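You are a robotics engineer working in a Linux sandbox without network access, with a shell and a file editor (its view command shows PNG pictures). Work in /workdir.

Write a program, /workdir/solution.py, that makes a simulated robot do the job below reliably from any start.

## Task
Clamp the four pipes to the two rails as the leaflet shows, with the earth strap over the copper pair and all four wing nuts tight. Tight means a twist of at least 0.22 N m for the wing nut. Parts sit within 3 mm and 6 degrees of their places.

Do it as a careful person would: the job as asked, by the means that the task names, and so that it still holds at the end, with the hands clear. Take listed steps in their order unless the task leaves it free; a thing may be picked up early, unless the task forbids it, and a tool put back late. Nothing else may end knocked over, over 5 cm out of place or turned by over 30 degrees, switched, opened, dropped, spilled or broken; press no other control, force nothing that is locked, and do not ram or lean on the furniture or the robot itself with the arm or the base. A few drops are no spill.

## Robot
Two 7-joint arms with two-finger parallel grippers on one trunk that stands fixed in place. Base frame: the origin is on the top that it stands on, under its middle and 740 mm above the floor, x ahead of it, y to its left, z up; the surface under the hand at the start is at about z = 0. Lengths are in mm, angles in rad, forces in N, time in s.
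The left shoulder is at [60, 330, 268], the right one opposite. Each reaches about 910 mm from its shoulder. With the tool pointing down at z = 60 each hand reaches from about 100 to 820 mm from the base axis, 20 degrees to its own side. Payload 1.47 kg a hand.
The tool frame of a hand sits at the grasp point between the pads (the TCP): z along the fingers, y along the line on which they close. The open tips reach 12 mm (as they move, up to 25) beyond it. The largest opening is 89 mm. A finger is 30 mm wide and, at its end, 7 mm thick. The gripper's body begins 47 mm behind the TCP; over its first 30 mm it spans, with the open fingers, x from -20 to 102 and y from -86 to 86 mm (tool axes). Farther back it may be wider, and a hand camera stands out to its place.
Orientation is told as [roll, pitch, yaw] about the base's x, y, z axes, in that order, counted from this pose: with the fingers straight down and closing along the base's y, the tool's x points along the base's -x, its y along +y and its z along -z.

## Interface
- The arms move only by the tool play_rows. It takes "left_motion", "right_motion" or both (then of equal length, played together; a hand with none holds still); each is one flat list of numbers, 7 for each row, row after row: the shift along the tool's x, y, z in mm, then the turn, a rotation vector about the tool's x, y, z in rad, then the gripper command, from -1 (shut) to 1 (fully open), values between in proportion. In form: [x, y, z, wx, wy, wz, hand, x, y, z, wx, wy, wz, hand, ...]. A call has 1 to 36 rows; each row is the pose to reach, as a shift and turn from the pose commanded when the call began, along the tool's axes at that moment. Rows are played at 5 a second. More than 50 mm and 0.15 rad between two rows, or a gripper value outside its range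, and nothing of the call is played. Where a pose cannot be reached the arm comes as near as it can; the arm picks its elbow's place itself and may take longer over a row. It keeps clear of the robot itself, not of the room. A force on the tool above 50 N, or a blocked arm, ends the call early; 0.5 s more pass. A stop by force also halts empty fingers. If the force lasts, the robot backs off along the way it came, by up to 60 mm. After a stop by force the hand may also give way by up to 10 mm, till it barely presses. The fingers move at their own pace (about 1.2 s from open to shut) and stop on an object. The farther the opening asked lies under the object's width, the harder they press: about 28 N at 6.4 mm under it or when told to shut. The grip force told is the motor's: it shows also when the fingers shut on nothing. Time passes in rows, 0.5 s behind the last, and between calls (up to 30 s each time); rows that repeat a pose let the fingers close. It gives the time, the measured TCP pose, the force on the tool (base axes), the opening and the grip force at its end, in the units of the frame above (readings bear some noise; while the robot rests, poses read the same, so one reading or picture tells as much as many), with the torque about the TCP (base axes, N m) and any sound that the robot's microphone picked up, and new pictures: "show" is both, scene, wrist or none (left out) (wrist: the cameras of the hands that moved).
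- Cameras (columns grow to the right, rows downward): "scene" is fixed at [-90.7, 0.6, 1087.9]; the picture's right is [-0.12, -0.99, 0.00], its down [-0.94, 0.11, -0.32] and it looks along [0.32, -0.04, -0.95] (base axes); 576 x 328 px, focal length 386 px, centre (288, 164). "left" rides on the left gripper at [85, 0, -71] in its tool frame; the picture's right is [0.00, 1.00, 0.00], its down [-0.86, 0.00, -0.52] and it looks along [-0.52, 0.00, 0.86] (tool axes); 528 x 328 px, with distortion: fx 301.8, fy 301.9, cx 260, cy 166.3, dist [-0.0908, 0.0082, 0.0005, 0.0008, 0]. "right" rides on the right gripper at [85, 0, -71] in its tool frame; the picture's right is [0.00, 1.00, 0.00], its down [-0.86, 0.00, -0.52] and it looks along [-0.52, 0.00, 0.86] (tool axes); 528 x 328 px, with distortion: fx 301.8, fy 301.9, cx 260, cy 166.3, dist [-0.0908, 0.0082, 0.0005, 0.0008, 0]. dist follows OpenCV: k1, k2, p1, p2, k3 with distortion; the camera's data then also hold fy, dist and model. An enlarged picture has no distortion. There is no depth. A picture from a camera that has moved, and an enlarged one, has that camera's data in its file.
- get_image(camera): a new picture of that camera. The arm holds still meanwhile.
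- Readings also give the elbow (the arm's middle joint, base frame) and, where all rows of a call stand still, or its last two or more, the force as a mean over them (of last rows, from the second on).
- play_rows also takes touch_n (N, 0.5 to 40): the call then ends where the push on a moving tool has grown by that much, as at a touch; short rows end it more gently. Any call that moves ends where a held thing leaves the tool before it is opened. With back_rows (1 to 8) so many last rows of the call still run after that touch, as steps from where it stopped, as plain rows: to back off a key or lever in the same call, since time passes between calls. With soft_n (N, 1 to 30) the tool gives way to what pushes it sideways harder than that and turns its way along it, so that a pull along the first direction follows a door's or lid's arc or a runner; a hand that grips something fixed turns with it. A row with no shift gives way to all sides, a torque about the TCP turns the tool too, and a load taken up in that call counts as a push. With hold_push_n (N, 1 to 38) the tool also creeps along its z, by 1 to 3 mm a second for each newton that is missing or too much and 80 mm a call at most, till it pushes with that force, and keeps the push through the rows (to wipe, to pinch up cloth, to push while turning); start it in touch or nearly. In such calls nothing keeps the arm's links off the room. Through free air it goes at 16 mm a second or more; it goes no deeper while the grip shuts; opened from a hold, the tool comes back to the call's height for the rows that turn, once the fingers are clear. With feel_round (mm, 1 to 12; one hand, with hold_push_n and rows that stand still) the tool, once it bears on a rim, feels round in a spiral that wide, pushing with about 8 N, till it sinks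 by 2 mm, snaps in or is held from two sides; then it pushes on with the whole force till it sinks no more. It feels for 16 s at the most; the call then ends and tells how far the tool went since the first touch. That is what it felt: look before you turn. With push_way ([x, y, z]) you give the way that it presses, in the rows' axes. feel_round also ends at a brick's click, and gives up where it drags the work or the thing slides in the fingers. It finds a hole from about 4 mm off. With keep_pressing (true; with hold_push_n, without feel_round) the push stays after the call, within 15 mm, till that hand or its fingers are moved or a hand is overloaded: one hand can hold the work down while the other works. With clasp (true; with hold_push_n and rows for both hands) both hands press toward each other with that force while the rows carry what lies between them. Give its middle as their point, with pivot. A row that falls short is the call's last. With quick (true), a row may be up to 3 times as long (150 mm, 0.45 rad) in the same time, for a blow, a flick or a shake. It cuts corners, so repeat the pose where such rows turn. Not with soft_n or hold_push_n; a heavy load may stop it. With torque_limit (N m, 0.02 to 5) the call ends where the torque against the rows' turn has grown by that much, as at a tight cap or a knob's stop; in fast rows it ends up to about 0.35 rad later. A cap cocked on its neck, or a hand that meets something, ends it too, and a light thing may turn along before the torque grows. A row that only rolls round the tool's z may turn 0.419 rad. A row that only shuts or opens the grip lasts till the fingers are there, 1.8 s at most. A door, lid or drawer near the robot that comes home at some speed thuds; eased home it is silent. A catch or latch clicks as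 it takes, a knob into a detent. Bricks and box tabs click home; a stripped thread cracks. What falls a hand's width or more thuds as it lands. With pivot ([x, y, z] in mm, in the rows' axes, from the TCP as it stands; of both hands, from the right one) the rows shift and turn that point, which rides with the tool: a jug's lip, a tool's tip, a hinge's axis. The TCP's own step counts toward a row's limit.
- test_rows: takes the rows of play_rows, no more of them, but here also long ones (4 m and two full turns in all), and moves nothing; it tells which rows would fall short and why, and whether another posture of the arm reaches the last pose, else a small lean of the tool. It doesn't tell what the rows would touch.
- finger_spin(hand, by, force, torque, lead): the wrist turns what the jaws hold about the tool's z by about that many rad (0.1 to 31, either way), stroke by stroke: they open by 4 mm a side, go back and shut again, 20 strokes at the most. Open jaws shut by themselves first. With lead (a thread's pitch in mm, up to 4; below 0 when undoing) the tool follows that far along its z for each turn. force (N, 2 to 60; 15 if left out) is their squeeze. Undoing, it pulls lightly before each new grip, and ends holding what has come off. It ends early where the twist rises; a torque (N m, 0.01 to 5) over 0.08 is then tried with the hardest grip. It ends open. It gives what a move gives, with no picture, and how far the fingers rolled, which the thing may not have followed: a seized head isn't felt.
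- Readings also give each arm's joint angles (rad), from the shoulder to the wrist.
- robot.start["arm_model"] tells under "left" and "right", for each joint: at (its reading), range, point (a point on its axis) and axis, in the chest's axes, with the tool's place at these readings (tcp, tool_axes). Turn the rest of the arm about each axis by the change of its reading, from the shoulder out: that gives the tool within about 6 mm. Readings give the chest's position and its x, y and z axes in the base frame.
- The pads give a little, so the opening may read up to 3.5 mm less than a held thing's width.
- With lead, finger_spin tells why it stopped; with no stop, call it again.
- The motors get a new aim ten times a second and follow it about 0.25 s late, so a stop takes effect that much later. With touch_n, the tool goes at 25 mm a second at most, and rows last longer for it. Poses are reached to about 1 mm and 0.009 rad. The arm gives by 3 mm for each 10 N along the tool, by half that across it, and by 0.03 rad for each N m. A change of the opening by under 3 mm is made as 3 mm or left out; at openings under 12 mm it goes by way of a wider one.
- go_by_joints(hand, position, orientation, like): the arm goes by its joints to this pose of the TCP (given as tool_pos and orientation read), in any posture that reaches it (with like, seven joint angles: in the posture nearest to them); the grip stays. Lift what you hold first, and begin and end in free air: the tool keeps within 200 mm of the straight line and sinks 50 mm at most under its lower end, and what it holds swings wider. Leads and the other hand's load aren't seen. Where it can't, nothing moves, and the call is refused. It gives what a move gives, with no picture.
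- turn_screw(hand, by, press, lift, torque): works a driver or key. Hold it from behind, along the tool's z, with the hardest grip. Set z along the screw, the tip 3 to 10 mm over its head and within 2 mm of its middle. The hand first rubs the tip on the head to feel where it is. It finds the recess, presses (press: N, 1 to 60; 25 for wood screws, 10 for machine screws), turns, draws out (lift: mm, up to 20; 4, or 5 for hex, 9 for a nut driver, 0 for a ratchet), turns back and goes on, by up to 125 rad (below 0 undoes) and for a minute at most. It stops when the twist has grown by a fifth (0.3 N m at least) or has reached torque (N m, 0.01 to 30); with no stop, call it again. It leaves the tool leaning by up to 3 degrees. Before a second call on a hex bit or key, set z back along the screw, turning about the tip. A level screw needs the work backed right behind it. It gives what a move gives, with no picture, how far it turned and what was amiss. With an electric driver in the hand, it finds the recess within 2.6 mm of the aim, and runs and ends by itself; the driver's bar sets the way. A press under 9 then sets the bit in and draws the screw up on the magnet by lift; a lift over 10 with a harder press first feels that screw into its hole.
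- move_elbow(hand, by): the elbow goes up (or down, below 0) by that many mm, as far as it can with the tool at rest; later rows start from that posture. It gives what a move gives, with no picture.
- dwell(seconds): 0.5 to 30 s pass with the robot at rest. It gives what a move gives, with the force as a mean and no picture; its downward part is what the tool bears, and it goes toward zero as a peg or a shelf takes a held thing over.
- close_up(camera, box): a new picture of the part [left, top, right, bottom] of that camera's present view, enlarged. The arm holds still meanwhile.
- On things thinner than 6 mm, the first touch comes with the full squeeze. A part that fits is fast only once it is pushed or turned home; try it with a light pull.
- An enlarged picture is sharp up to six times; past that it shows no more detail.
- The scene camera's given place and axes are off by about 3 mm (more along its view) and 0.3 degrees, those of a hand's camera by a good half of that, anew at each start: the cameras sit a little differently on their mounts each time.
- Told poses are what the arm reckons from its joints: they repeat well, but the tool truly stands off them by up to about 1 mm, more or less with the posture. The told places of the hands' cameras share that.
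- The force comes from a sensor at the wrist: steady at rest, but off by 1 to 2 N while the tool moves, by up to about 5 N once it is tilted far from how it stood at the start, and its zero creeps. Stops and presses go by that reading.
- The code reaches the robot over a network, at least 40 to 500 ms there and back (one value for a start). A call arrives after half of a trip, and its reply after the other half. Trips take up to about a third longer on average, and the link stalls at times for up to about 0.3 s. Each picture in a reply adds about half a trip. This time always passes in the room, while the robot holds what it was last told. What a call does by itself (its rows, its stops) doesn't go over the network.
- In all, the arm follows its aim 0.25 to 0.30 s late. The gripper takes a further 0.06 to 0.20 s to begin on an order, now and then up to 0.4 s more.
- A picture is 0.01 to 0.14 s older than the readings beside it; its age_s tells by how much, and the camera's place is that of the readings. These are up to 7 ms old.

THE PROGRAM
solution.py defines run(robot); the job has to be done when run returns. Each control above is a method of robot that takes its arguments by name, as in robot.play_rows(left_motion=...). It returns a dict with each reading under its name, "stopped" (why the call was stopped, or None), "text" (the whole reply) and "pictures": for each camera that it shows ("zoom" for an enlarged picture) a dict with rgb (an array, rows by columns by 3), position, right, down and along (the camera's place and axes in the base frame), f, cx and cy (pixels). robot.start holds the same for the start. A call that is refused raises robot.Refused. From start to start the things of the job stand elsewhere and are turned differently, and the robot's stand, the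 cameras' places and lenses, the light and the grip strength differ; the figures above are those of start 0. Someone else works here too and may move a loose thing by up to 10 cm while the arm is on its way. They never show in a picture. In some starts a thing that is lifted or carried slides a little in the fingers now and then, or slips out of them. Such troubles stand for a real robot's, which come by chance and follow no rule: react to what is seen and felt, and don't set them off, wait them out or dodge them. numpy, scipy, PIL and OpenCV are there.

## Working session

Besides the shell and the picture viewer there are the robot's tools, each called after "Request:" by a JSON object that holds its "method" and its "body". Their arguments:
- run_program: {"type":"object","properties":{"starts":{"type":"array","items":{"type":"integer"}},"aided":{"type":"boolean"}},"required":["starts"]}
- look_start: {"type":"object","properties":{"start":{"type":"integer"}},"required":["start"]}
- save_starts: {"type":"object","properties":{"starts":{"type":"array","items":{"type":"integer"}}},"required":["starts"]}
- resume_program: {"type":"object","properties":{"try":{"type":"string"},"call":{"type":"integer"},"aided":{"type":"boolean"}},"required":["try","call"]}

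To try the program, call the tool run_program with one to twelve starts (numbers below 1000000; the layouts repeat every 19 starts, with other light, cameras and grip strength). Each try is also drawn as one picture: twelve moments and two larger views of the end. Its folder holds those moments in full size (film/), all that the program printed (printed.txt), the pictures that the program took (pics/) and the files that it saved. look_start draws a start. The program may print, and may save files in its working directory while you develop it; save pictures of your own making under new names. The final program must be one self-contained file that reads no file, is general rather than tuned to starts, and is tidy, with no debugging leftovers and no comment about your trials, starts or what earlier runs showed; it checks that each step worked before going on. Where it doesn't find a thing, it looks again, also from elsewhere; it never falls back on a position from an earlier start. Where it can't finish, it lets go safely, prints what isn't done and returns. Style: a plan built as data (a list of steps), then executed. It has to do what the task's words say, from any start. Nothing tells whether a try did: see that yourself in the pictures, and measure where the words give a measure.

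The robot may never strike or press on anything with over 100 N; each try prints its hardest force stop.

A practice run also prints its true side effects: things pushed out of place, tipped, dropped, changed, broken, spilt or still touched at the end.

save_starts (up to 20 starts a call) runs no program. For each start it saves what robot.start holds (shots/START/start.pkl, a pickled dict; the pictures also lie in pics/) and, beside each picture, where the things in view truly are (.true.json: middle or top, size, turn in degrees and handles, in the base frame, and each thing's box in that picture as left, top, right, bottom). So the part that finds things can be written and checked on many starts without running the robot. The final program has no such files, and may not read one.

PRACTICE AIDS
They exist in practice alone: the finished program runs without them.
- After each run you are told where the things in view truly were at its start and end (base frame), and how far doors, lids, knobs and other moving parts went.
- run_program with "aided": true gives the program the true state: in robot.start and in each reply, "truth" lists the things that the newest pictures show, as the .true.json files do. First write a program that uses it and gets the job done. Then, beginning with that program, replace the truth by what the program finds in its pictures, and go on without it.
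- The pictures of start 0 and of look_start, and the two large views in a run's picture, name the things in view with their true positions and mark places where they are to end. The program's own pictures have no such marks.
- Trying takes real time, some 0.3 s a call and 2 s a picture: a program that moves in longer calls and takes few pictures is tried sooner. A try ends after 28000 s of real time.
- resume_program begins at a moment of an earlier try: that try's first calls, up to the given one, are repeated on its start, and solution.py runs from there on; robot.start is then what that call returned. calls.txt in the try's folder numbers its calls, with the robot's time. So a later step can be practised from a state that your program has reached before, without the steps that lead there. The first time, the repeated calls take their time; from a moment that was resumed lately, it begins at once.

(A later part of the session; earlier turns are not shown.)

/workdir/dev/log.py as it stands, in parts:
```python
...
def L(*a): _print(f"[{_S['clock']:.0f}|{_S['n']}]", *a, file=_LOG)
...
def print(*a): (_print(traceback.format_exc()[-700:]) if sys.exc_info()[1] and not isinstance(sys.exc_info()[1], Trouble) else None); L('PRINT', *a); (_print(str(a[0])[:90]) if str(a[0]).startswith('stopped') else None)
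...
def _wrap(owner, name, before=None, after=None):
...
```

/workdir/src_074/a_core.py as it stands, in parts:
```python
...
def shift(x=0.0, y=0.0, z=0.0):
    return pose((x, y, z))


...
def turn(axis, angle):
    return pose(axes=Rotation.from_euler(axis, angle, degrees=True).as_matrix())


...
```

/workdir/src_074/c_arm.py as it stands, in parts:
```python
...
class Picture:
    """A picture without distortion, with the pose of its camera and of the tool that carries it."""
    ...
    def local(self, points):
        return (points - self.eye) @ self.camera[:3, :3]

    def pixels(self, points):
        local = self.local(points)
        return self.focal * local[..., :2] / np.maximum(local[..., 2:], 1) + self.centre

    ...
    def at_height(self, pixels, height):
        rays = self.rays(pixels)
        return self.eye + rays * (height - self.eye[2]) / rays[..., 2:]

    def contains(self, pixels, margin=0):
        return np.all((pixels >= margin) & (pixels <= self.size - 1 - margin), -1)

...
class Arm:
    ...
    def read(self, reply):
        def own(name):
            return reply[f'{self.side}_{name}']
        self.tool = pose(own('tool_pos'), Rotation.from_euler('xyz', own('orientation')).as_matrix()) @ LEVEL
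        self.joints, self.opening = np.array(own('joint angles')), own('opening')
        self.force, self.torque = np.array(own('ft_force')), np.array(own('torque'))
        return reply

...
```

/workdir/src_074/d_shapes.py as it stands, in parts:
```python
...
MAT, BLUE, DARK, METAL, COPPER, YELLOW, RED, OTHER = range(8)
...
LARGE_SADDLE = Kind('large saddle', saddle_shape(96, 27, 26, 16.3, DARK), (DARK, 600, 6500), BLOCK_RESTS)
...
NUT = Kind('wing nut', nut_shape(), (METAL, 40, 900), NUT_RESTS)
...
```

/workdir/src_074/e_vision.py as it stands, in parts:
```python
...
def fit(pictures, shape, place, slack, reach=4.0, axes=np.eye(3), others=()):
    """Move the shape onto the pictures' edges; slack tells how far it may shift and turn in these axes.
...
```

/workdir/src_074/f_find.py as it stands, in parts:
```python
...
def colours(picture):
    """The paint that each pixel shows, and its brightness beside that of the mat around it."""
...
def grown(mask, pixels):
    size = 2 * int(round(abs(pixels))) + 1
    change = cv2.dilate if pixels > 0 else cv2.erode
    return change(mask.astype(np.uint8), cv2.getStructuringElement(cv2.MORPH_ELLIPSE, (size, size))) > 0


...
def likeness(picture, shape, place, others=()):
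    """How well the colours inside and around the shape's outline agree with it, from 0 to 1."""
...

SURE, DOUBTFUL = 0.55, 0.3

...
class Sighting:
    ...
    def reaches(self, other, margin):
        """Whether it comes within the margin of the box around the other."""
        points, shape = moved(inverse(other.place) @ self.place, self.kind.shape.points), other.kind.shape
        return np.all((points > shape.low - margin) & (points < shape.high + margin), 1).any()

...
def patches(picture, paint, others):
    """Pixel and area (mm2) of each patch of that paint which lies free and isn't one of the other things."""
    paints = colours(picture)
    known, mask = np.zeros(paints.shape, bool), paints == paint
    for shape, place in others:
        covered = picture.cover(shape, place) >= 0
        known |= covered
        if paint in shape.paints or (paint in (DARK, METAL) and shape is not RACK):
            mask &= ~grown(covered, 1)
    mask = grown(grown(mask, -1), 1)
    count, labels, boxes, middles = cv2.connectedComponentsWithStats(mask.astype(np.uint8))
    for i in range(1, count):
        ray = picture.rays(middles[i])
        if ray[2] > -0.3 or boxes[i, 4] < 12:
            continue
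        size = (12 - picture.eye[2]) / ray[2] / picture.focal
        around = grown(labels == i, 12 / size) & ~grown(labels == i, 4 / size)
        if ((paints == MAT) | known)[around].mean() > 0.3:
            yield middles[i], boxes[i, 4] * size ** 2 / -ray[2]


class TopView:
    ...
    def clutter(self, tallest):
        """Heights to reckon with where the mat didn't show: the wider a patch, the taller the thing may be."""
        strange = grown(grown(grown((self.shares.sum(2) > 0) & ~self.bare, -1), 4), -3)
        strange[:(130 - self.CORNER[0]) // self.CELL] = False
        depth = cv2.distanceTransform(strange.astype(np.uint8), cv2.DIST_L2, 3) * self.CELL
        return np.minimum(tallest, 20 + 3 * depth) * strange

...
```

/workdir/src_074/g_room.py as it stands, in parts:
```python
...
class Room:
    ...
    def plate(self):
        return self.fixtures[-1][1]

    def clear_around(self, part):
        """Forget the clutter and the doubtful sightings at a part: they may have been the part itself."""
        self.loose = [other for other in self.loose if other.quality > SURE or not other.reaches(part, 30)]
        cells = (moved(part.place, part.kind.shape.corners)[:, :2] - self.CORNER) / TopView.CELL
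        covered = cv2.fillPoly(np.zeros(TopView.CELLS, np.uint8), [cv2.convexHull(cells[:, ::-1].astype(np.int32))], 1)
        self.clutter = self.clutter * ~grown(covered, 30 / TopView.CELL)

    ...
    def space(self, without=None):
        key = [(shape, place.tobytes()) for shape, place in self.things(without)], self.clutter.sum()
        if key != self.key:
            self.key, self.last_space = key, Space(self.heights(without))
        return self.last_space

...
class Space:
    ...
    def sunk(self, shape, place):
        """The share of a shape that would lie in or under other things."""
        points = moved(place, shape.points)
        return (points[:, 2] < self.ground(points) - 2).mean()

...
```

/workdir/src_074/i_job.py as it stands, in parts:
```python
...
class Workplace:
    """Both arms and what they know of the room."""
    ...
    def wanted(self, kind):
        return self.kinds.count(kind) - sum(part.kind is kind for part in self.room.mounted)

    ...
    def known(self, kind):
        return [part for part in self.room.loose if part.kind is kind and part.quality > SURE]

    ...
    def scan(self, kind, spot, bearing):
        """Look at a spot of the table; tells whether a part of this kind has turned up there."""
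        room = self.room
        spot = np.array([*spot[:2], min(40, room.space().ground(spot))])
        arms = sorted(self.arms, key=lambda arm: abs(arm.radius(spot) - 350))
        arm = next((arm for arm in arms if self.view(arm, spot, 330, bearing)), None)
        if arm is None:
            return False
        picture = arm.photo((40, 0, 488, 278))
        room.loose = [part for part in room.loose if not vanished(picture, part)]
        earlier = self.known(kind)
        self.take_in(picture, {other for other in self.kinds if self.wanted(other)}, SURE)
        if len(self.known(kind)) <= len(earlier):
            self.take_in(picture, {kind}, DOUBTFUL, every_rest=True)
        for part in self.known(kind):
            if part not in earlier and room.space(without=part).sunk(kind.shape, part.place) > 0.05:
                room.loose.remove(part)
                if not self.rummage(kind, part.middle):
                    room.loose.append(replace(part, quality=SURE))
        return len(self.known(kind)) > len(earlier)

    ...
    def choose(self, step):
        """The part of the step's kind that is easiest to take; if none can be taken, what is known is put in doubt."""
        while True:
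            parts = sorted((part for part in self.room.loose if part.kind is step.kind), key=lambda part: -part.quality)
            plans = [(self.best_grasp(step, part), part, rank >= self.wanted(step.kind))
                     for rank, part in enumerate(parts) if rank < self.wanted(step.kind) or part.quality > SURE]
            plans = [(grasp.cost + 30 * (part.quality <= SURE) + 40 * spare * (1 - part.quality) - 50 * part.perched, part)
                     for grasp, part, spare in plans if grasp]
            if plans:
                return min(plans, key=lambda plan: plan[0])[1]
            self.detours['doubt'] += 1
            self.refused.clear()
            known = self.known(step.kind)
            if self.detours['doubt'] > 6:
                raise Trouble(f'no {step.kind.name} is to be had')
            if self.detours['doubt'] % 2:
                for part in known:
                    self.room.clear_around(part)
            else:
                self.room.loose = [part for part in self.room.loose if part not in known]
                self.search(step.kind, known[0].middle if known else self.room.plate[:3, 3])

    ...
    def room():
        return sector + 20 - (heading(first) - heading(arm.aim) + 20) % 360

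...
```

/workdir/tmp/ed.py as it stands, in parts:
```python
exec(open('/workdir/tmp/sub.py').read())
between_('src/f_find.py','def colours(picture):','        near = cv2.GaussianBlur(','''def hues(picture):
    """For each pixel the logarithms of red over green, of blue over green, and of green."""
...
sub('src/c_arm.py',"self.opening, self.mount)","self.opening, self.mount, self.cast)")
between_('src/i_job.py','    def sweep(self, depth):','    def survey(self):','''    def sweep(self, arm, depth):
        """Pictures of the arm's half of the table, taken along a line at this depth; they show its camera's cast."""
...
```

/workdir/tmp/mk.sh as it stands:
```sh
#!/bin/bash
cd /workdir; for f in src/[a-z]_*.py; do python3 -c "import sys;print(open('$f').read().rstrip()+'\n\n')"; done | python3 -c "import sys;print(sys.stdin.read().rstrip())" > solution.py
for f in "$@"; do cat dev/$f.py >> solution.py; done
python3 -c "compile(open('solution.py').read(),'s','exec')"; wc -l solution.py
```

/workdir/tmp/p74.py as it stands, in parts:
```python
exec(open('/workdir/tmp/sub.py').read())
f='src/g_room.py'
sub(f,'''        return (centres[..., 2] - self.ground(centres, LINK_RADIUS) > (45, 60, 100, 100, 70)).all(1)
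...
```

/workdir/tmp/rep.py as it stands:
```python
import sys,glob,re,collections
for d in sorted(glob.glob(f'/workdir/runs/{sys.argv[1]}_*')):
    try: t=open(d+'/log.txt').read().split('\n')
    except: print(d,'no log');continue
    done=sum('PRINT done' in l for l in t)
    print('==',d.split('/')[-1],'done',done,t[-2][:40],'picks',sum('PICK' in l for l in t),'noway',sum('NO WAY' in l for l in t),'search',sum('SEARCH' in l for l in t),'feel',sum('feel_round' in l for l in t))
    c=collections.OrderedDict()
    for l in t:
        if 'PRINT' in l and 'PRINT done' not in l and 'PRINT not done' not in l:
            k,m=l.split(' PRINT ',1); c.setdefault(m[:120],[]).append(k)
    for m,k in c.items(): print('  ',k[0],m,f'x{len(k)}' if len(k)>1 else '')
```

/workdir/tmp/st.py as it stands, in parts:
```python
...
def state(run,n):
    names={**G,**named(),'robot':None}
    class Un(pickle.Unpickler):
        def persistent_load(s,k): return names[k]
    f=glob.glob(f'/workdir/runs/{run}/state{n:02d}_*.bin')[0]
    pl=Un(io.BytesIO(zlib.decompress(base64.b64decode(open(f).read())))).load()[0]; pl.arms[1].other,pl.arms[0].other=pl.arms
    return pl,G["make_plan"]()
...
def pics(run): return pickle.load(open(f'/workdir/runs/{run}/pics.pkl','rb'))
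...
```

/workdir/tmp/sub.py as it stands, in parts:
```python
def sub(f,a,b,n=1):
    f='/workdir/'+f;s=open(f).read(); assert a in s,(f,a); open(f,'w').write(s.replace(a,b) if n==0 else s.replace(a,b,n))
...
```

```bash
cd /workdir/tmp; grep survey ../runs/075_start255/log.txt | cut -c1-900; cat > q.py <<'E'
from st import *
place,plan=state('075_start255',0)
tgt=np.array([582,-450,14.]); ims=[]
T=shift(582,-450)@turn('z',40)
for p in pics('075_start255'):
    if p['n']>313: break
    arm=[a for a in place.arms if a.side==p['side']][0]
    pic=Picture(p['pic'],p['opening'],arm.mount,arm.cast); px=pic.pixels(tgt)
    if pic.contains(px,0) and pic.local(tgt)[2]>0:
        pl,b=fit([pic],LARGE_SADDLE.shape,T,(5,5,.3,.3,.3,5),2); lk=likeness(pic,LARGE_SADDLE.shape,pl)
        ps=[(np.round(pic.at_height(px_,15)[:2]),round(a)) for px_,a in patches(pic,DARK,[]) if np.linalg.norm(px_-px)<60]
        print(p['n'],px,round(b,2),round(lk,2),ps)
        pal=np.uint8([(0,120,0),(255,0,0),(40,40,40),(200,200,200),(0,120,255),(0,255,255),(0,0,255),(255,0,255)])
        ims+=[cv2.resize(pic.rgb[:,:,::-1],(528,328)),cv2.resize(pal[colours(pic)],(528,328))]
ims=ims[:6]
cv2.imwrite('a.png',np.vstack([np.hstack(ims[i:i+2]) for i in range(0,len(ims),2)]))
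print(place.room.clutter[int((582+120)/4),int((-450+1100)/4)])
E
python3 q.py
```

```text
[79|56] survey cold pipe [340. 153.] 0.96; earth strap [124. 112.] 0.84; hot pipe [340. 104.] 0.86; large saddle [ 220. -389.] 0.91; large top [ 328. -357.] 0.93; large top [ 416. -409.] 0.85; small saddle [ 422. -578.] 0.91; small saddle [ 197. -199.] 0.90; small top [ 281. -536.] 0.91; small top [ 451. -301.] 0.86; waste pipe [340. 208.] 0.97; waste pipe [340. 269.] 0.96; wing nut [153. -73.] 0.87; wing nut [  93. -440.] 0.83; wing nut [ 86. -76.] 0.82; wing nut [  42. -228.] 0.80
9 [348.2 325. ] 0.98 0.36 [(array([ 611., -426.]), 594), (array([ 593., -438.]), 254), (array([ 580., -443.]), 25), (array([ 565., -448.]), 152)]
11 [167.5 233.8] 0.96 0.82 [(array([ 565., -463.]), 1184), (array([ 609., -427.]), 967)]
70 [58.1 34.3] 0.95 0.78 [(array([ 606., -429.]), 857), (array([ 566., -463.]), 1526)]
249 [521.5 104.8] 0.97 0.43 [(array([ 578., -445.]), 904), (array([ 551., -475.]), 313)]
257 [355.7 123.1] 0.91 0.94 [(array([ 610., -427.]), 805), (array([ 571., -461.]), 2064)]
260 [263.3 168.7] 0.98 0.98 [(array([ 583., -450.]), 3004)]
262 [263.5 167.3] 0.96 0.96 [(array([ 610., -427.]), 802), (array([ 578., -454.]), 1540), (array([ 549., -478.]), 488)]
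264 [263.2 157.9] 0.96 0.83 [(array([ 580., -451.]), 2017)]
266 [264.3 167.5] 0.95 0.99 [(array([ 582., -451.]), 3144)]
287 [102.8 177.2] 0.97 0.94 [(array([ 587., -447.]), 3362)]
290 [263.7 169.2] 0.96 0.98 [(array([ 610., -428.]), 862), (array([ 571., -460.]), 2153)]
292 [261.8 169.6] 0.97 0.96 [(array([ 610., -427.]), 794), (array([ 572., -459.]), 2030)]
294 [261.5 156.7] 0.94 0.83 [(array([ 551., -475.]), 368), (array([ 569., -460.]), 666), (array([ 605., -429.]), 974)]
296 [264.5 166.1] 0.94 0.99 [(array([ 582., -451.]), 3115)]
42.92
```

View /workdir/tmp/a.png

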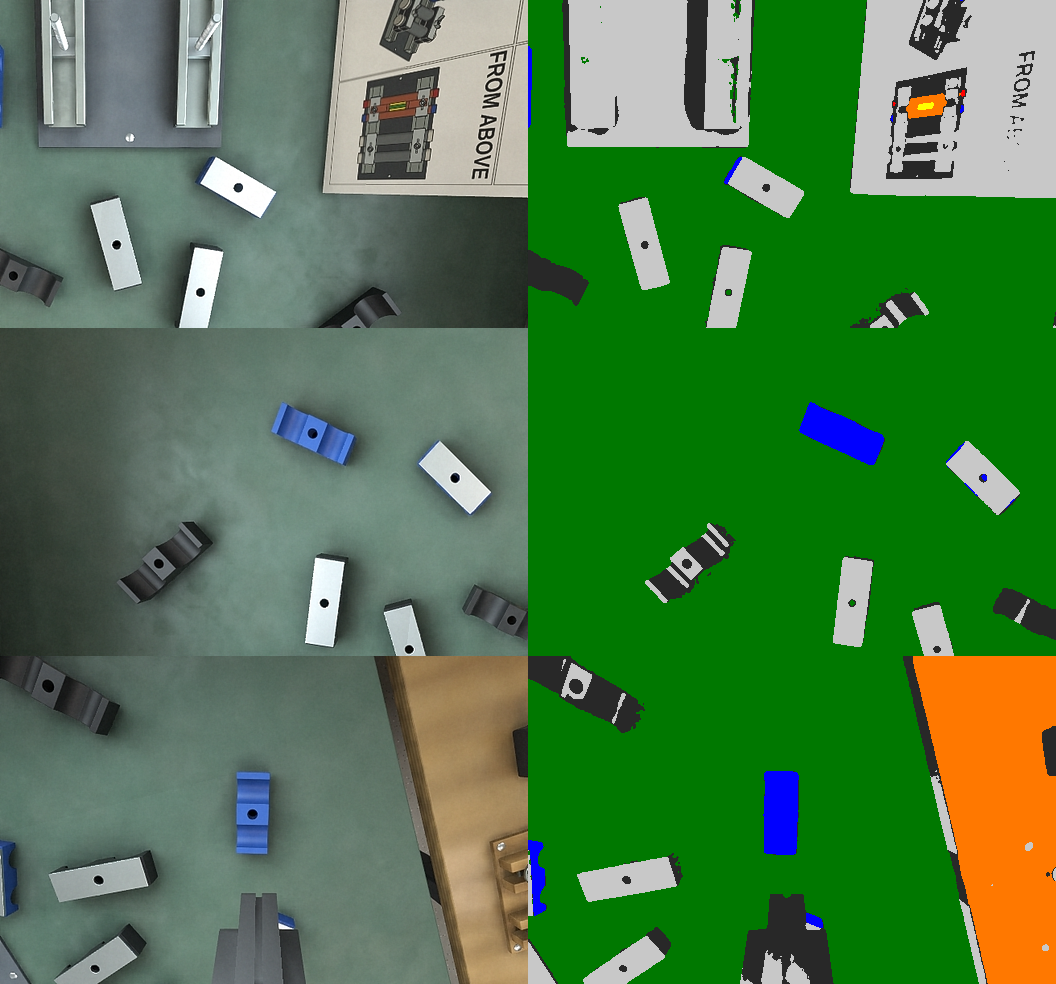

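```bash
cd /workdir; cat tmp/svall.py; python3 - <<'E'
exec(open('/workdir/tmp/sub.py').read())
sub('src/f_find.py',"""    mask = grown(grown(mask, -1), 1)
    count, labels""","""    mask = grown(grown(mask, -1), 1)
    if paint == DARK:  # the flat faces of a black part may shine
        mask |= grown(grown(mask, 14), -14) & (paints == METAL) & ~known
    count, labels""")
f='src/i_job.py'
sub(f,"""        for part in self.known(kind):
            if part not in earlier and room.space(without=part).sunk(kind.shape, part.place) > 0.05:
""","""        for part in [part for part in self.known(kind) if part not in earlier]:
            if part.quality > PLAIN:
                room.clear_around(part)
            if room.space(without=part).sunk(kind.shape, part.place) > 0.05:
""")
sub(f,"""                for part in known:
                    self.room.clear_around(part)
""","""                for part in parts[:self.wanted(step.kind)]:
                    self.room.clear_around(part)
""")
sub('src/f_find.py',"SURE, DOUBTFUL = 0.55, 0.3","PLAIN, SURE, DOUBTFUL = 0.8, 0.55, 0.3  # grades of a sighting's quality")
E
grep -n "0\.8[^0-9]\|0\.85" src/i_job.py
```

```text
"""offline: parts found in the sweep pictures of runs, with and without the cast, and with extra casts"""
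from st import *
from multiprocessing import Pool
import os
def one(a):
    run,mode=a
    place,plan=state(run,0); ps=pics(run); f0=ps[0]['pic']['f']; room=place.room
    ref=[(p.kind,p.middle) for p in room.loose if p.quality>SURE]
    room.loose=[]; pictures=[]
    for arm in place.arms[::-1]:
        mine=[]
        for p in ps[:20]:
            if p['side']==arm.side and abs(p['pic']['f']-f0)<5:
                d=dict(p['pic'])
                if mode not in ('old','new'): d['rgb']=np.clip(d['rgb'][...,:3]*np.exp([mode[0],0,mode[1]])*np.exp(-max(0,*mode)/2),0,255).astype(np.uint8)
                mine.append(Picture(d,p['opening'],arm.mount))
        if mode!='old':
            c=colour_cast(mine)
            for p in mine: p.cast=c
        pictures+=mine
    table=TopView(pictures)
    fx=[find_fixture(pictures,shape,table.match(pattern,yaws))[1] for shape,pattern,yaws,least in FIXTURES]
    for p in pictures: place.take_in(p,set(place.kinds),DOUBTFUL); p.forget()
    sure=[p for p in room.loose if p.quality>SURE]
    lack=[k.name for k in set(place.kinds) if place.is_lacking(k)]
    extra=[k.name for k in set(place.kinds) if len(place.known(k))>place.wanted(k)]
    return f"{run} {mode} fix {np.round(fx,2).tolist()} sure {len(sure)} meanq {np.mean([p.quality for p in sure]):.3f} minq {min(p.quality for p in sure):.2f} lack {lack} extra {extra}"
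if __name__=='__main__':
    with Pool(2) as p:
        for o in p.imap(one,[(r,m) for r in sys.argv[2:] for m in eval(sys.argv[1])]): print(o,flush=True)
114:            if best > 0.8:
139:        mistaken = seen.quality < 0.85 and any(
213:        if not part.perched and (seen.quality < 0.8 or kind is NUT):
621:    arm.go(raised(arm.aim, 10), 0.8, touch_n=8)
```

```bash
cd /workdir; python3 - <<'E'
exec(open('/workdir/tmp/sub.py').read())
f='src/i_job.py'
sub(f,"""                for part in parts[:self.wanted(step.kind)]:
                    self.room.clear_around(part)
""","""                for part in [part for part in parts if part.quality >= SURE]:
                    self.room.clear_around(part)
""")
sub(f,"(seen.quality < 0.8 or kind is NUT)","(seen.quality < PLAIN or kind is NUT)")
sub('src/g_room.py',"if other.quality > SURE or not other.reaches(part, 30)]","if other.quality >= SURE or not other.reaches(part, 30)]")
E
cd tmp; time python3 svall.py "['new']" $(ls ../runs | grep "^07[345]_") | cut -c1-150
```

```text
073_start147 new fix [0.73, 0.98, 0.96] sure 17 meanq 0.893 minq 0.64 lack [] extra []
073_start152 new fix [0.75, 0.94, 0.98] sure 17 meanq 0.911 minq 0.83 lack [] extra []
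073_start195 new fix [0.65, 0.86, 0.95] sure 17 meanq 0.877 minq 0.63 lack [] extra []
073_start229 new fix [0.74, 0.84, 0.91] sure 17 meanq 0.901 minq 0.81 lack [] extra []
073_start230 new fix [0.73, 0.92, 0.97] sure 17 meanq 0.894 minq 0.67 lack [] extra []
073_start231 new fix [0.72, 0.83, 0.97] sure 17 meanq 0.928 minq 0.87 lack [] extra []
073_start232 new fix [0.72, 0.86, 0.96] sure 16 meanq 0.915 minq 0.85 lack ['earth strap'] extra []
073_start234 new fix [0.68, 0.9, 0.92] sure 17 meanq 0.899 minq 0.80 lack [] extra []
073_start235 new fix [0.65, 0.98, 0.97] sure 17 meanq 0.921 minq 0.86 lack [] extra []
073_start236 new fix [0.65, 1.0, 0.96] sure 17 meanq 0.886 minq 0.79 lack [] extra []
074_start195 new fix [0.65, 0.85, 0.94] sure 17 meanq 0.884 minq 0.64 lack [] extra []
074_start237 new fix [0.74, 1.0, 0.97] sure 17 meanq 0.916 minq 0.81 lack [] extra []
074_start238 new fix [0.67, 0.65, 0.77] sure 17 meanq 0.909 minq 0.85 lack [] extra []
074_start239 new fix [0.73, 0.94, 0.96] sure 17 meanq 0.909 minq 0.85 lack [] extra []
074_start240 new fix [0.63, 0.99, 0.95] sure 17 meanq 0.919 minq 0.86 lack [] extra []
074_start241 new fix [0.71, 0.96, 0.92] sure 18 meanq 0.899 minq 0.75 lack [] extra ['wing nut']
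074_start242 new fix [0.72, 0.98, 0.95] sure 17 meanq 0.890 minq 0.65 lack [] extra []
074_start243 new fix [0.72, 0.99, 0.95] sure 17 meanq 0.907 minq 0.79 lack [] extra []
074_start244 new fix [0.63, 1.0, 0.93] sure 18 meanq 0.903 minq 0.57 lack [] extra ['wing nut']
074_start245 new fix [0.67, 0.94, 0.96] sure 17 meanq 0.893 minq 0.74 lack [] extra []
075_start246 new fix [0.74, 0.9, 0.98] sure 17 meanq 0.913 minq 0.84 lack [] extra []
075_start247 new fix [0.73, 0.98, 0.95] sure 17 meanq 0.904 minq 0.80 lack [] extra []
075_start248 new fix [0.73, 0.86, 0.94] sure 17 meanq 0.882 minq 0.80 lack [] extra []
075_start249 new fix [0.72, 0.89, 0.97] sure 17 meanq 0.918 minq 0.85 lack [] extra []
075_start250 new fix [0.71, 0.98, 0.95] sure 17 meanq 0.908 minq 0.79 lack [] extra []
075_start251 new fix [0.73, 0.88, 0.97] sure 17 meanq 0.919 minq 0.83 lack [] extra []
075_start252 new fix [0.66, 0.92, 0.97] sure 17 meanq 0.909 minq 0.74 lack [] extra []
075_start253 new fix [0.65, 0.93, 0.96] sure 17 meanq 0.894 minq 0.82 lack [] extra []
075_start254 new fix [0.65, 0.93, 0.87] sure 17 meanq 0.924 minq 0.83 lack [] extra []
075_start255 new fix [0.66, 1.0, 0.96] sure 17 meanq 0.881 minq 0.78 lack [] extra []
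real	3m10.578s
user	6m0.656s
sys	0m1.775s
```

```bash
cd /workdir; awk -F'[][|]' '$3>=168 && $3<=225' runs/075_start254/log.txt | cut -c1-170; cat > dev/e23.py <<'E'


# experiment: the survey overlooks some parts, which so become clutter
_take_in = Workplace.take_in
def take_in(self, picture, kinds, least, every_rest=False):
    _take_in(self, picture, kinds, least, every_rest)
    if not hasattr(self, 'surveyed'):
        if not hasattr(self, 'hide'): self.hide, self.rng = {}, np.random.default_rng(int(abs(self.room.plate[1, 3]) * 100))
        for p in self.room.loose:
            if p.quality > SURE and p.kind not in self.hide: self.hide[p.kind] = p.middle if self.rng.random() < 0.5 else None; L('HIDE', p.kind.name, self.hide[p.kind])
        self.room.loose = [p for p in self.room.loose if all(m is None or np.linalg.norm(p.middle - m) > 25 for m in self.hide.values())]
Workplace.take_in = take_in
_wrap(Workplace, 'survey', after=lambda r, b, s: (setattr(s, 'surveyed', 1), delattr(s, 'rng')))
_wrap(Workplace, 'survey', before=lambda s: None)
_save = lambda *a: None
E
tmp/mk.sh log e23
```

```text
[254|168]     play l {'touch_n': 4} [ 231.5 -313.    34.8] F [-0.3  0.4  0. ] Tz 0.02 w 45.6 q7 -0.482 
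[257|171]   load [ 0.5 -0.1 -0.   0.1 -1.  -0.2] borne 0.97 w29.9 
[262|177]   stud [0.5 0.1 0. ] 0.76
[264|180]   stud [ 0.9 -0.4  0. ] 0.77
[264|181]   load [ 0.  -0.  -0.1  0.1  0.1 -0.1] borne 0.94 w29.9 
[269|183]     play l {'touch_n': 4} [404.3  38.9 117.8] F [-0.1  0.6 -0.6] Tz 0.0 w 29.9 q7 -1.447 ['st 5 (left hand): touch']
[269|183]   lowered over 63.1 (from 72.7) [ 0.2 -0.4]
[274|184]     play l {'touch_n': 6} [404.3  39.2  56.4] F [-0.3  0.6  0.1] Tz 0.02 w 29.9 q7 -1.63 ['st 23 (left hand): touch']
[274|185]   load [-0.  -0.  -0.   0.  -0.1  0.1] borne 0.90 w29.9 
[292|186]     play l {'hold_push_n': 6, 'feel_round': 4} [403.3  39.1  56. ] F [12.6 -2.8  2.5] Tz -0.26 w 29.9 q7 -1.632 ['the left tool went since the first touch: [-1.
[292|186]   seated 1.3 [12.6 -2.8  2.5]
[296|191] PRINT large saddle on the far rail: the large saddle doesn't sit right
[312|199] inspect large saddle [404.1  31.7  34.7] moved [-2.4 -2.2  1.2] q0.72 up1.00 
[316|202] inspect large saddle [404.9  32.2  34.9] moved [0.7 0.5 0.2] q0.77 up1.00 
[318|204] PICK large saddle right w 30.0 [404.9  32.2  58.5] b135 l0 cost 5.4 relay
[321|205]     play r {'touch_n': 4} [405.3  32.1  58.6] F [ 0.7  0.4 -1. ] Tz 0.02 w 46.2 q7 -1.543 
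[325|209]   load [ 1.7  0.6  3.9 -0.  -1.5 -0.1] borne 0.98 w29.9 
[335|215]     play r {'touch_n': 3} [ 521.4 -331.8   34.1] F [ 0.7 -0.1  0.1] Tz 0.03 w 29.9 q7 -1.59 ['st 14 (right hand): touch']
[337|217] SET DOWN [ 520.7 -329.8   13.5]
[339|220] inspect large saddle [ 520.4 -329.7   13.3] moved [-0.4  0.1 -0.2] q0.98 up1.00 
[342|222] PICK large saddle right w 30.0 [ 520.4 -329.7   35.6] b90 l0 cost 1.3 direct
[345|223]     play r {'touch_n': 4} [ 520.6 -329.6   35.4] F [ 0.4  0.1 -0.1] Tz 0.02 w 45.6 q7 -1.562 
2693 solution.py
```

Request:
{"method": "run_program", "body": {"starts": [255,257,258,262]}}

```text
start 255: the program ran to its end; ended at 2086 s after 1198 calls; force stops 0; side effects: none; picture: runs/076_start255/film.png
truly, at the start (base frame, mm): small clamp saddle middle [196.0, -202.0, 11.0], turned -94.0 degrees; small clamp top middle [281.0, -536.0, 11.0], turned 137.0 degrees; hot copper pipe middle [340.0, 103.0, 17.0], turned -90.0 degrees; small clamp saddle middle [421.0, -578.0, 11.0], turned 156.0 degrees; small clamp top middle [450.0, -301.0, 11.0], turned -29.0 degrees; cold copper pipe middle [340.0, 153.0, 17.0], turned -90.0 degrees; large clamp saddle middle [219.0, -391.0, 14.0], turned 154.0 degrees; large clamp top middle [327.0, -359.0, 13.0], turned -75.0 degrees; waste pipe middle [340.0, 208.0, 22.0], turned -90.0 degrees; large clamp saddle middle [582.0, -450.0, 14.0], turned 40.0 degrees; large clamp top middle [415.0, -409.0, 13.0], turned -99.0 degrees; waste pipe middle [340.0, 269.0, 22.0], turned -90.0 degrees; earth strap middle [124.0, 112.0, 10.0], turned 136.0 degrees; wing nut middle [153.0, -74.0, 7.0], turned -42.0 degrees; leaflet middle [641.0, -96.0, 133.0], turned -90.0 degrees
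truly, at the end (base frame, mm): small clamp saddle middle [405.0, -48.0, 32.0], turned -90.0 degrees; small clamp top middle [275.0, -48.0, 54.0], turned 90.0 degrees; hot copper pipe middle [339.0, -27.0, 43.0], turned -90.0 degrees; small clamp saddle middle [275.0, -48.0, 32.0], turned -90.0 degrees; small clamp top middle [405.0, -48.0, 53.0], turned 90.0 degrees; cold copper pipe middle [337.0, -69.0, 43.0], turned -90.0 degrees; large clamp saddle middle [405.0, -166.0, 35.0], turned -90.0 degrees; large clamp top middle [275.0, -166.0, 61.0], turned 90.0 degrees; waste pipe middle [339.0, -192.0, 48.0], turned -90.0 degrees; large clamp saddle middle [275.0, -166.0, 35.0], turned 90.0 degrees; large clamp top middle [406.0, -166.0, 61.0], turned 90.0 degrees; waste pipe middle [340.0, -140.0, 48.0], turned -90.0 degrees; earth strap middle [341.0, -47.0, 74.0], turned 0.0 degrees; wing nut middle [405.0, -166.0, 84.0], turned -105.0 degrees; wing nut middle [275.0, -48.0, 77.0], turned -93.0 degrees; wing nut middle [405.0, -48.0, 77.0], turned -150.0 degrees
end 2085.8 1186

start 257: the program ran to its end; ended at 2009 s after 1009 calls; force stops 0; side effects: none; picture: runs/076_start257/film.png
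truly, at the start (base frame, mm): small clamp saddle middle [424.0, -291.0, 11.0], turned 22.0 degrees; small clamp top middle [324.0, -285.0, 11.0], turned -54.0 degrees; hot copper pipe middle [340.0, 153.0, 17.0], turned -90.0 degrees; small clamp saddle middle [165.0, -157.0, 11.0], turned -90.0 degrees; small clamp top middle [310.0, -393.0, 11.0], turned -138.0 degrees; cold copper pipe middle [340.0, 203.0, 17.0], turned -90.0 degrees; large clamp saddle middle [264.0, -515.0, 14.0], turned 126.0 degrees; large clamp top middle [540.0, -326.0, 13.0], turned -127.0 degrees; waste pipe middle [340.0, 258.0, 22.0], turned -90.0 degrees; large clamp saddle middle [207.0, -379.0, 14.0], turned -131.0 degrees; large clamp top middle [410.0, -421.0, 13.0], turned -86.0 degrees; waste pipe middle [340.0, 319.0, 22.0], turned -90.0 degrees; earth strap middle [135.0, 210.0, 10.0], turned -105.0 degrees; wing nut middle [488.0, 11.0, 7.0], turned 100.0 degrees; wing nut middle [460.0, -89.0, 7.0], turned 76.0 degrees; leaflet middle [648.0, -43.0, 133.0], turned -85.0 degrees
truly, at the end (base frame, mm): small clamp saddle middle [406.0, 2.0, 32.0], turned 90.0 degrees; small clamp top middle [275.0, 2.0, 53.0], turned 90.0 degrees; hot copper pipe middle [339.0, 23.0, 43.0], turned -90.0 degrees; small clamp saddle middle [275.0, 2.0, 32.0], turned -90.0 degrees; small clamp top middle [406.0, 3.0, 54.0], turned -90.0 degrees; cold copper pipe middle [340.0, -19.0, 43.0], turned -90.0 degrees; large clamp saddle middle [275.0, -116.0, 35.0], turned -90.0 degrees; large clamp top middle [276.0, -116.0, 61.0], turned -90.0 degrees; waste pipe middle [340.0, -90.0, 48.0], turned -90.0 degrees; large clamp saddle middle [406.0, -116.0, 35.0], turned 90.0 degrees; large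 clamp top middle [405.0, -116.0, 61.0], turned 90.0 degrees; waste pipe middle [340.0, -142.0, 48.0], turned -90.0 degrees; earth strap middle [341.0, 1.0, 74.0], turned -180.0 degrees; wing nut middle [275.0, 2.0, 77.0], turned -178.0 degrees; wing nut middle [275.0, -116.0, 84.0], turned -95.0 degrees; wing nut middle [405.0, -116.0, 84.0], turned 78.0 degrees
end 2008.7 975

start 258: the program ran to its end; ended at 1864 s after 1115 calls; force stops 0; side effects: none; picture: runs/076_start258/film.png
truly, at the start (base frame, mm): small clamp saddle middle [46.0, 151.0, 11.0], turned 160.0 degrees; small clamp top middle [216.0, -286.0, 11.0], turned 44.0 degrees; hot copper pipe middle [340.0, 403.0, 17.0], turned -90.0 degrees; small clamp saddle middle [308.0, 5.0, 11.0], turned -33.0 degrees; small clamp top middle [413.0, -72.0, 11.0], turned -53.0 degrees; cold copper pipe middle [340.0, 453.0, 17.0], turned -90.0 degrees; large clamp saddle middle [120.0, -75.0, 14.0], turned 45.0 degrees; large clamp top middle [378.0, -174.0, 13.0], turned -41.0 degrees; waste pipe middle [340.0, 508.0, 22.0], turned -90.0 degrees; large clamp saddle middle [219.0, -116.0, 14.0], turned -62.0 degrees; large clamp top middle [495.0, -96.0, 13.0], turned -104.0 degrees; waste pipe middle [340.0, 569.0, 22.0], turned -90.0 degrees; earth strap middle [201.0, 350.0, 10.0], turned 86.0 degrees; wing nut middle [467.0, 338.0, 7.0], turned 95.0 degrees; wing nut middle [479.0, 108.0, 7.0], turned 112.0 degrees; wing nut middle [143.0, 127.0, 7.0], turned 95.0 degrees
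truly, at the end (base frame, mm): small clamp saddle middle [275.0, 252.0, 32.0], turned 90.0 degrees; small clamp top middle [276.0, 252.0, 54.0], turned -90.0 degrees; hot copper pipe middle [340.0, 273.0, 43.0], turned -90.0 degrees; small clamp saddle middle [405.0, 253.0, 32.0], turned -90.0 degrees; small clamp top middle [405.0, 253.0, 53.0], turned -90.0 degrees; cold copper pipe middle [339.0, 231.0, 43.0], turned -90.0 degrees; large clamp saddle middle [405.0, 134.0, 35.0], turned 90.0 degrees; large clamp top middle [405.0, 135.0, 61.0], turned 90.0 degrees; waste pipe middle [340.0, 109.0, 48.0], turned -90.0 degrees; large clamp saddle middle [275.0, 135.0, 35.0], turned -90.0 degrees; large clamp top middle [275.0, 135.0, 61.0], turned -90.0 degrees; waste pipe middle [340.0, 161.0, 48.0], turned -90.0 degrees; earth strap middle [341.0, 252.0, 74.0], turned 0.0 degrees; wing nut middle [405.0, 134.0, 84.0], turned 49.0 degrees; wing nut middle [405.0, 252.0, 77.0], turned 21.0 degrees; wing nut middle [275.0, 252.0, 77.0], turned 139.0 degrees
end 1863.8 1115

start 262: the program ran to its end; ended at 1927 s after 1119 calls; force stops 0; side effects: none; picture: runs/076_start262/film.png
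truly, at the start (base frame, mm): small clamp saddle middle [171.0, -565.0, 11.0], turned -75.0 degrees; small clamp top middle [575.0, -762.0, 11.0], turned -63.0 degrees; hot copper pipe middle [340.0, -197.0, 17.0], turned -90.0 degrees; small clamp saddle middle [293.0, -674.0, 11.0], turned 133.0 degrees; small clamp top middle [456.0, -611.0, 11.0], turned -94.0 degrees; cold copper pipe middle [340.0, -147.0, 17.0], turned -90.0 degrees; large clamp saddle middle [53.0, -579.0, 14.0], turned 72.0 degrees; large clamp top middle [112.0, -740.0, 13.0], turned 100.0 degrees; waste pipe middle [340.0, -92.0, 22.0], turned -90.0 degrees; large clamp saddle middle [203.0, -727.0, 14.0], turned -104.0 degrees; large clamp top middle [393.0, -755.0, 13.0], turned 123.0 degrees; waste pipe middle [340.0, -31.0, 22.0], turned -90.0 degrees; wing nut middle [150.0, -381.0, 7.0], turned 9.0 degrees; wing nut middle [204.0, -295.0, 7.0], turned -124.0 degrees; wing nut middle [233.0, -389.0, 7.0], turned 22.0 degrees; wing nut middle [192.0, -450.0, 7.0], turned -154.0 degrees
truly, at the end (base frame, mm): small clamp saddle middle [406.0, -347.0, 32.0], turned -90.0 degrees; small clamp top middle [405.0, -347.0, 53.0], turned -90.0 degrees; hot copper pipe middle [339.0, -326.0, 43.0], turned -90.0 degrees; small clamp saddle middle [275.0, -348.0, 32.0], turned 90.0 degrees; small clamp top middle [276.0, -348.0, 54.0], turned -90.0 degrees; cold copper pipe middle [340.0, -368.0, 43.0], turned -90.0 degrees; large clamp saddle middle [405.0, -466.0, 35.0], turned 90.0 degrees; large clamp top middle [276.0, -466.0, 61.0], turned 90.0 degrees; waste pipe middle [339.0, -492.0, 48.0], turned -90.0 degrees; large clamp saddle middle [275.0, -466.0, 35.0], turned -90.0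 degrees; large clamp top middle [405.0, -467.0, 61.0], turned 90.0 degrees; waste pipe middle [340.0, -440.0, 48.0], turned -90.0 degrees; earth strap middle [340.0, -348.0, 74.0], turned 0.0 degrees; wing nut middle [405.0, -466.0, 84.0], turned -148.0 degrees; wing nut middle [275.0, -466.0, 84.0], turned -92.0 degrees; wing nut middle [275.0, -348.0, 77.0], turned 102.0 degrees
end 1926.5 1118
```

```bash
cd /workdir; python3 tmp/rep.py 076; grep -h "HIDE" runs/076_*/log.txt | grep -v None | wc -l; grep -n "cold pipe" runs/076_start255/log.txt | cut -c1-150 | tail; awk '/PICK cold pipe/{p=1} p{print} /done: cold pipe/{exit}' runs/076_start255/log.txt | cut -c1-170 | tail -20
```

```text
== 076_start255 done 23 [2086|1186] END cpu 186.975835454 rss 34 picks 29 noway 1 search 8 feel 1
   [600|376] small top on the near rail: the small top slipped out of the fingers 
   [1114|694] wing nut on the far small top: the wing nut slipped out of the fingers 
   [1628|942] wing nut on the far large top: the wing nut slipped out of the fingers x2
== 076_start257 done 23 [2009|975] END cpu 125.237884862 rss 342 picks 21 noway 1 search 1 feel 2
== 076_start258 done 23 [1864|1115] END cpu 156.587146386 rss 38 picks 25 noway 0 search 8 feel 2
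   [112|69] small saddle on the near rail: the fingers shut on 0 mm instead of 30 mm 
   [173|114] small saddle on the far rail: the small saddle isn't where it was seen 
   [298|226] room beside the plate: the wing nut slipped out of the fingers 
   [454|322] cold pipe in the right grooves: the fingers shut on 0 mm instead of 22 mm 
   [1579|964] wing nut on the far large top: the wing nut slipped out of the fingers 
== 076_start262 done 23 [1926|1118] END cpu 222.24779404 rss 406 picks 23 noway 0 search 4 feel 0
   [495|314] room beside the plate: no hand gets at the wing nut 
   [1604|942] wing nut on the far large top: no hand gets at the wing nut 
   [1640|964] wing nut on the far large top: the fingers shut on 0 mm instead of 21 mm 
19
9:[82|56] HIDE cold pipe None
12:[82|56] survey cold pipe [340. 153.] 0.96; earth strap [124. 111.] 0.84; large saddle [ 584. -450.] 0.76; large top [ 327. -359.] 0.92; large top [
89:[498|302] inspect cold pipe [340.9 153.1  17.2] moved [ 0.5  0.4 -0. ] q0.92 up1.00 
90:[500|304] PICK cold pipe left w 22 [340.9 153.1  37.2] b-0 l0 cost 1.9 direct
97:[518|318] PRINT done: cold pipe in the right grooves
[500|304] PICK cold pipe left w 22 [340.9 153.1  37.2] b-0 l0 cost 1.9 direct
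[502|305]     play l {'touch_n': 4} [341.1 152.9  37.4] F [0.  0.5 0.2] Tz 0.03 w 31.4 q7 0.56 
[505|307]   load [0. 0. 0. 0. 0. 0.] borne 1.00 w21.1 
[514|313]     play l {'touch_n': 4} [340.8 -69.2  63.7] F [-0.1  0.4 -0.7] Tz 0.03 w 21.1 q7 0.974 ['st 11 (left hand): touch']
[514|313]   lowered over -0.6 (from 38.0) [ 0.2 -0.4]
[514|313]   seated -0.6 [-0.1  0.4 -0.7]
[518|318]   confirm [-1.6 -0.2  0.  -0.   0.   0. ] 0.74 
[518|318] PRINT done: cold pipe in the right grooves
```

```bash
cd /workdir; ls runs/076_start255 | grep -v "^v0\|^v1\|^state" ; ls runs/076_start255/pics | tail -3; ls runs/076_start255/film | tail -5; grep -rl "cold copper" runs/076_start255 2>/dev/null | head; awk -F'[][|]' '$3>=318 && $3<=520' runs/076_start255/log.txt | grep -v "test\|stud" | cut -c1-180
```

```text
calls.txt
film
film.png
log.txt
pics
pics.pkl
printed.txt
solution.py
946_zoom.png
991_zoom.json
991_zoom.png
07_918s.png
08_1138s.png
09_1401s.png
10_1734s.png
11_2086s.png
[518|318]   confirm [-1.6 -0.2  0.  -0.   0.   0. ] 0.74 
[518|318] PRINT done: cold pipe in the right grooves
[525|322] inspect waste pipe [341.1 268.6  22.3] moved [0.9 0.3 0. ] q0.92 up1.00 
[527|324] PICK waste pipe left w 32 [341.1 268.6  41.9] b0 l0 cost 1.7 direct
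[530|325]     play l {'touch_n': 4} [341.2 268.5  42. ] F [-0.1  0.5  0.3] Tz 0.04 w 41.4 q7 0.211 
[533|327]   load [0. 0. 0. 0. 0. 0.] borne 1.00 w31.1 
[543|333]     play l {'touch_n': 4} [ 340.4 -140.3   67.5] F [-0.2  0.3  1. ] Tz 0.04 w 31.1 q7 1.044 ['st 11 (left hand): touch']
[543|333]   lowered over -1.3 (from 38.0) [-0.2 -0.3]
[543|333]   seated -1.3 [-0.2  0.3  1. ]
[547|338]   confirm [-0.9  0.2  0.   0.  -0.  -0.1] 0.73 
[547|338] PRINT done: waste pipe in the left grooves
[553|342] inspect waste pipe [341.  207.5  22.4] moved [ 0.6 -0.1  0.1] q0.91 up1.00 
[556|344] PICK waste pipe left w 32 [341.  207.5  42. ] b0 l0 cost 1.9 direct
[558|345]     play l {'touch_n': 4} [341.  207.8  42.3] F [-0.1  0.5  0.4] Tz 0.03 w 41.1 q7 0.405 
[561|347]   load [0. 0. 0. 0. 0. 0.] borne 1.00 w31.4 
[572|354]     play l {'touch_n': 4} [ 340.3 -192.4   69. ] F [-0.1  0.5  1. ] Tz 0.02 w 31.1 q7 1.089 ['st 11 (left hand): touch']
[572|354]   lowered over -0.0 (from 38.0) [-0.  -0.4]
[572|354]   seated -0.0 [-0.1  0.5  1. ]
[576|359]   confirm [ 0.2  0.7  0.   0.  -0.  -0.2] 0.63 
[576|359] PRINT done: waste pipe in the right grooves
[592|368] inspect small top [ 281.1 -536.4   11. ] moved [-0.1 -0.9  0.5] q0.87 up1.00 
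[594|370] PICK small top right w 30.0 [ 281.1 -536.4   36.8] b-44 l0 cost 2.3 direct
[595|371]     play r {'touch_n': 4} [ 280.8 -536.6   37.1] F [-0.1  0.2  0.1] Tz 0.0 w 45.5 q7 0.005 
[598|374]   load [ 0.3 -0.   1.3 -0.   0.1 -0. ] borne 0.97 w30.0 
[600|376]     go_b r  [ 280.8 -536.7  170.1] F [ 0.  -0.1  0. ] Tz -0.01 w 0.0 q7 0.01 ['heard: thud', 'stopped (right hand): the held thing left the tool']
[600|376] PRINT small top on the near rail: the small top slipped out of the fingers
[600|376] SEARCH small top [ 280.8 -536.7  170.1] {}
[602|378] found [ 449. -302.] q0.99 u1.0; [ 368. -437.] q0.91 u0.0
[609|382] inspect small top [ 367.3 -438.2   15.9] moved [-0.5 -0.9  0.8] q0.95 up0.01 
[611|384] PICK small top right w 76.0 [ 373.3 -438.9   36.5] b-7 l30 cost 12.4 relay
[613|385]     play r {'touch_n': 4} [ 373.5 -439.8   36.4] F [-0.1  0.1  1.3] Tz -0.02 w 88.4 q7 -0.093 
[617|389]   load [ 0.1  0.7  0.1  0.4 -0.1  0. ] borne 0.99 w75.8 
[636|400]     play r {'touch_n': 3} [502.3 260.8  21.8] F [-1.8  0.  -0.4] Tz -0.13 w 75.8 q7 2.45 ['st 15 (right hand): touch']
[639|402] SET DOWN [519.9 271.   10.5]
[659|415] inspect small top [520.6 271.1  10.7] moved [0.7 0.  0.2] q0.84 up1.00 
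[661|417] PICK small top left w 30.0 [520.6 271.1  36.5] b-60 l0 cost 2.2 direct
[663|418]     play l {'touch_n': 4} [520.8 271.4  36.7] F [0.  0.5 0.3] Tz 0.04 w 46.2 q7 -0.915 
[666|421]   load [ 0.3 -0.2 -0.1 -0.  -0.2 -0. ] borne 0.86 w30.0 
[672|432]   load [ 0.1 -0.1 -0.2 -0.1  0.1 -0. ] borne 0.94 w30.0 
[677|434]     play l {'touch_n': 4} [275.1 -48.5  80.1] F [-0.3  0.5  0.7] Tz 0.04 w 30.0 q7 -0.504 ['st 11 (left hand): touch']
[677|434]   lowered over -1.4 (from 40.1) [-0.1 -0.2]
[677|434]   seated -1.4 [-0.3  0.5  0.7]
[680|439]   confirm [-1.  -0.2 -0.1  0.1  0.4  0.4] 0.80 
[680|439] PRINT done: small top on the near rail
[693|446] inspect small top [ 450.7 -300.9   11. ] moved [1.4 0.9 0.5] q0.87 up1.00 
[694|448] PICK small top right w 30.0 [ 450.7 -300.9   36.9] b-29 l0 cost 2.3 direct
[696|449]     play r {'touch_n': 4} [ 451.2 -302.1   36.9] F [-0.3  0.4  0.4] Tz -0.01 w 45.9 q7 0.569 
[699|452]   load [ 0.3  0.   1.2  0.   0.1 -0.1] borne 0.97 w30.0 
[708|463]   load [-0.1  0.   0.2  0.   0.3  0. ] borne 0.99 w30.0 
[713|465]     play r {'touch_n': 4} [405.3 -47.   80.4] F [-0.1  0.2  0.5] Tz 0.0 w 30.0 q7 -0.833 ['st 11 (right hand): touch']
[713|465]   lowered over 0.4 (from 40.1) [-0.6 -0.3]
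[713|465]   seated 0.4 [-0.1  0.2  0.5]
[717|470]   confirm [-0.7 -0.3  0.2 -0.1  0.9  0.1] 0.88 
[717|470] PRINT done: small top on the far rail
[723|474] inspect large top [ 327.2 -357.9   13.5] moved [0.2 0.9 0.5] q0.93 up1.00 
[725|476] PICK large top right w 30.0 [ 327.2 -357.9   41.3] b-74 l0 cost 2.1 direct
[727|477]     play r {'touch_n': 4} [ 327.1 -358.1   41.2] F [-0.6  0.2  0.3] Tz 0.0 w 45.5 q7 1.182 
[730|480]   load [-0.5  0.   1.3 -0.   0.  -0. ] borne 0.97 w30.0 
[738|491]   load [-0.1  0.1  0.1 -0.1  0.2  0. ] borne 0.99 w30.0 
[744|493]     play r {'touch_n': 4} [ 275.3 -165.7   89.1] F [-0.2  0.3  1.1] Tz 0.0 w 30.0 q7 -0.908 ['st 12 (right hand): touch']
[744|493]   lowered over -0.1 (from 43.5) [-0.4  0.3]
[744|493]   seated -0.1 [-0.2  0.3  1.1]
[747|498]   confirm [-0.8  0.2  0.3  0.   0.6 -0.2] 0.90 
[747|498] PRINT done: large top on the near rail
[753|502] inspect large top [ 417.3 -407.1   13.5] moved [1.2 1.1 0.6] q0.94 up1.00 
[754|504] PICK large top right w 30.0 [ 417.3 -407.1   41.3] b-97 l0 cost 2.1 direct
[756|505]     play r {'touch_n': 4} [ 417.  -406.9   41.5] F [-0.2  0.5  0.4] Tz 0.0 w 45.5 q7 1.473 
[759|508]   load [-0.6 -0.   1.5 -0.   0.1  0. ] borne 0.99 w30.0 
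[767|518]   load [-0.1  0.1  0.2 -0.   0.1  0.1] borne 0.99 w30.0 
[773|520]     play r {'touch_n': 4} [ 405.8 -167.    89.2] F [-0.3  0.3  0.4] Tz 0.0 w 30.0 q7 -1.122 ['st 12 (right hand): touch']
[773|520]   lowered over 0.1 (from 43.5) [-0.1 -0.2]
[773|520]   seated 0.1 [-0.3  0.3  0.4]
```

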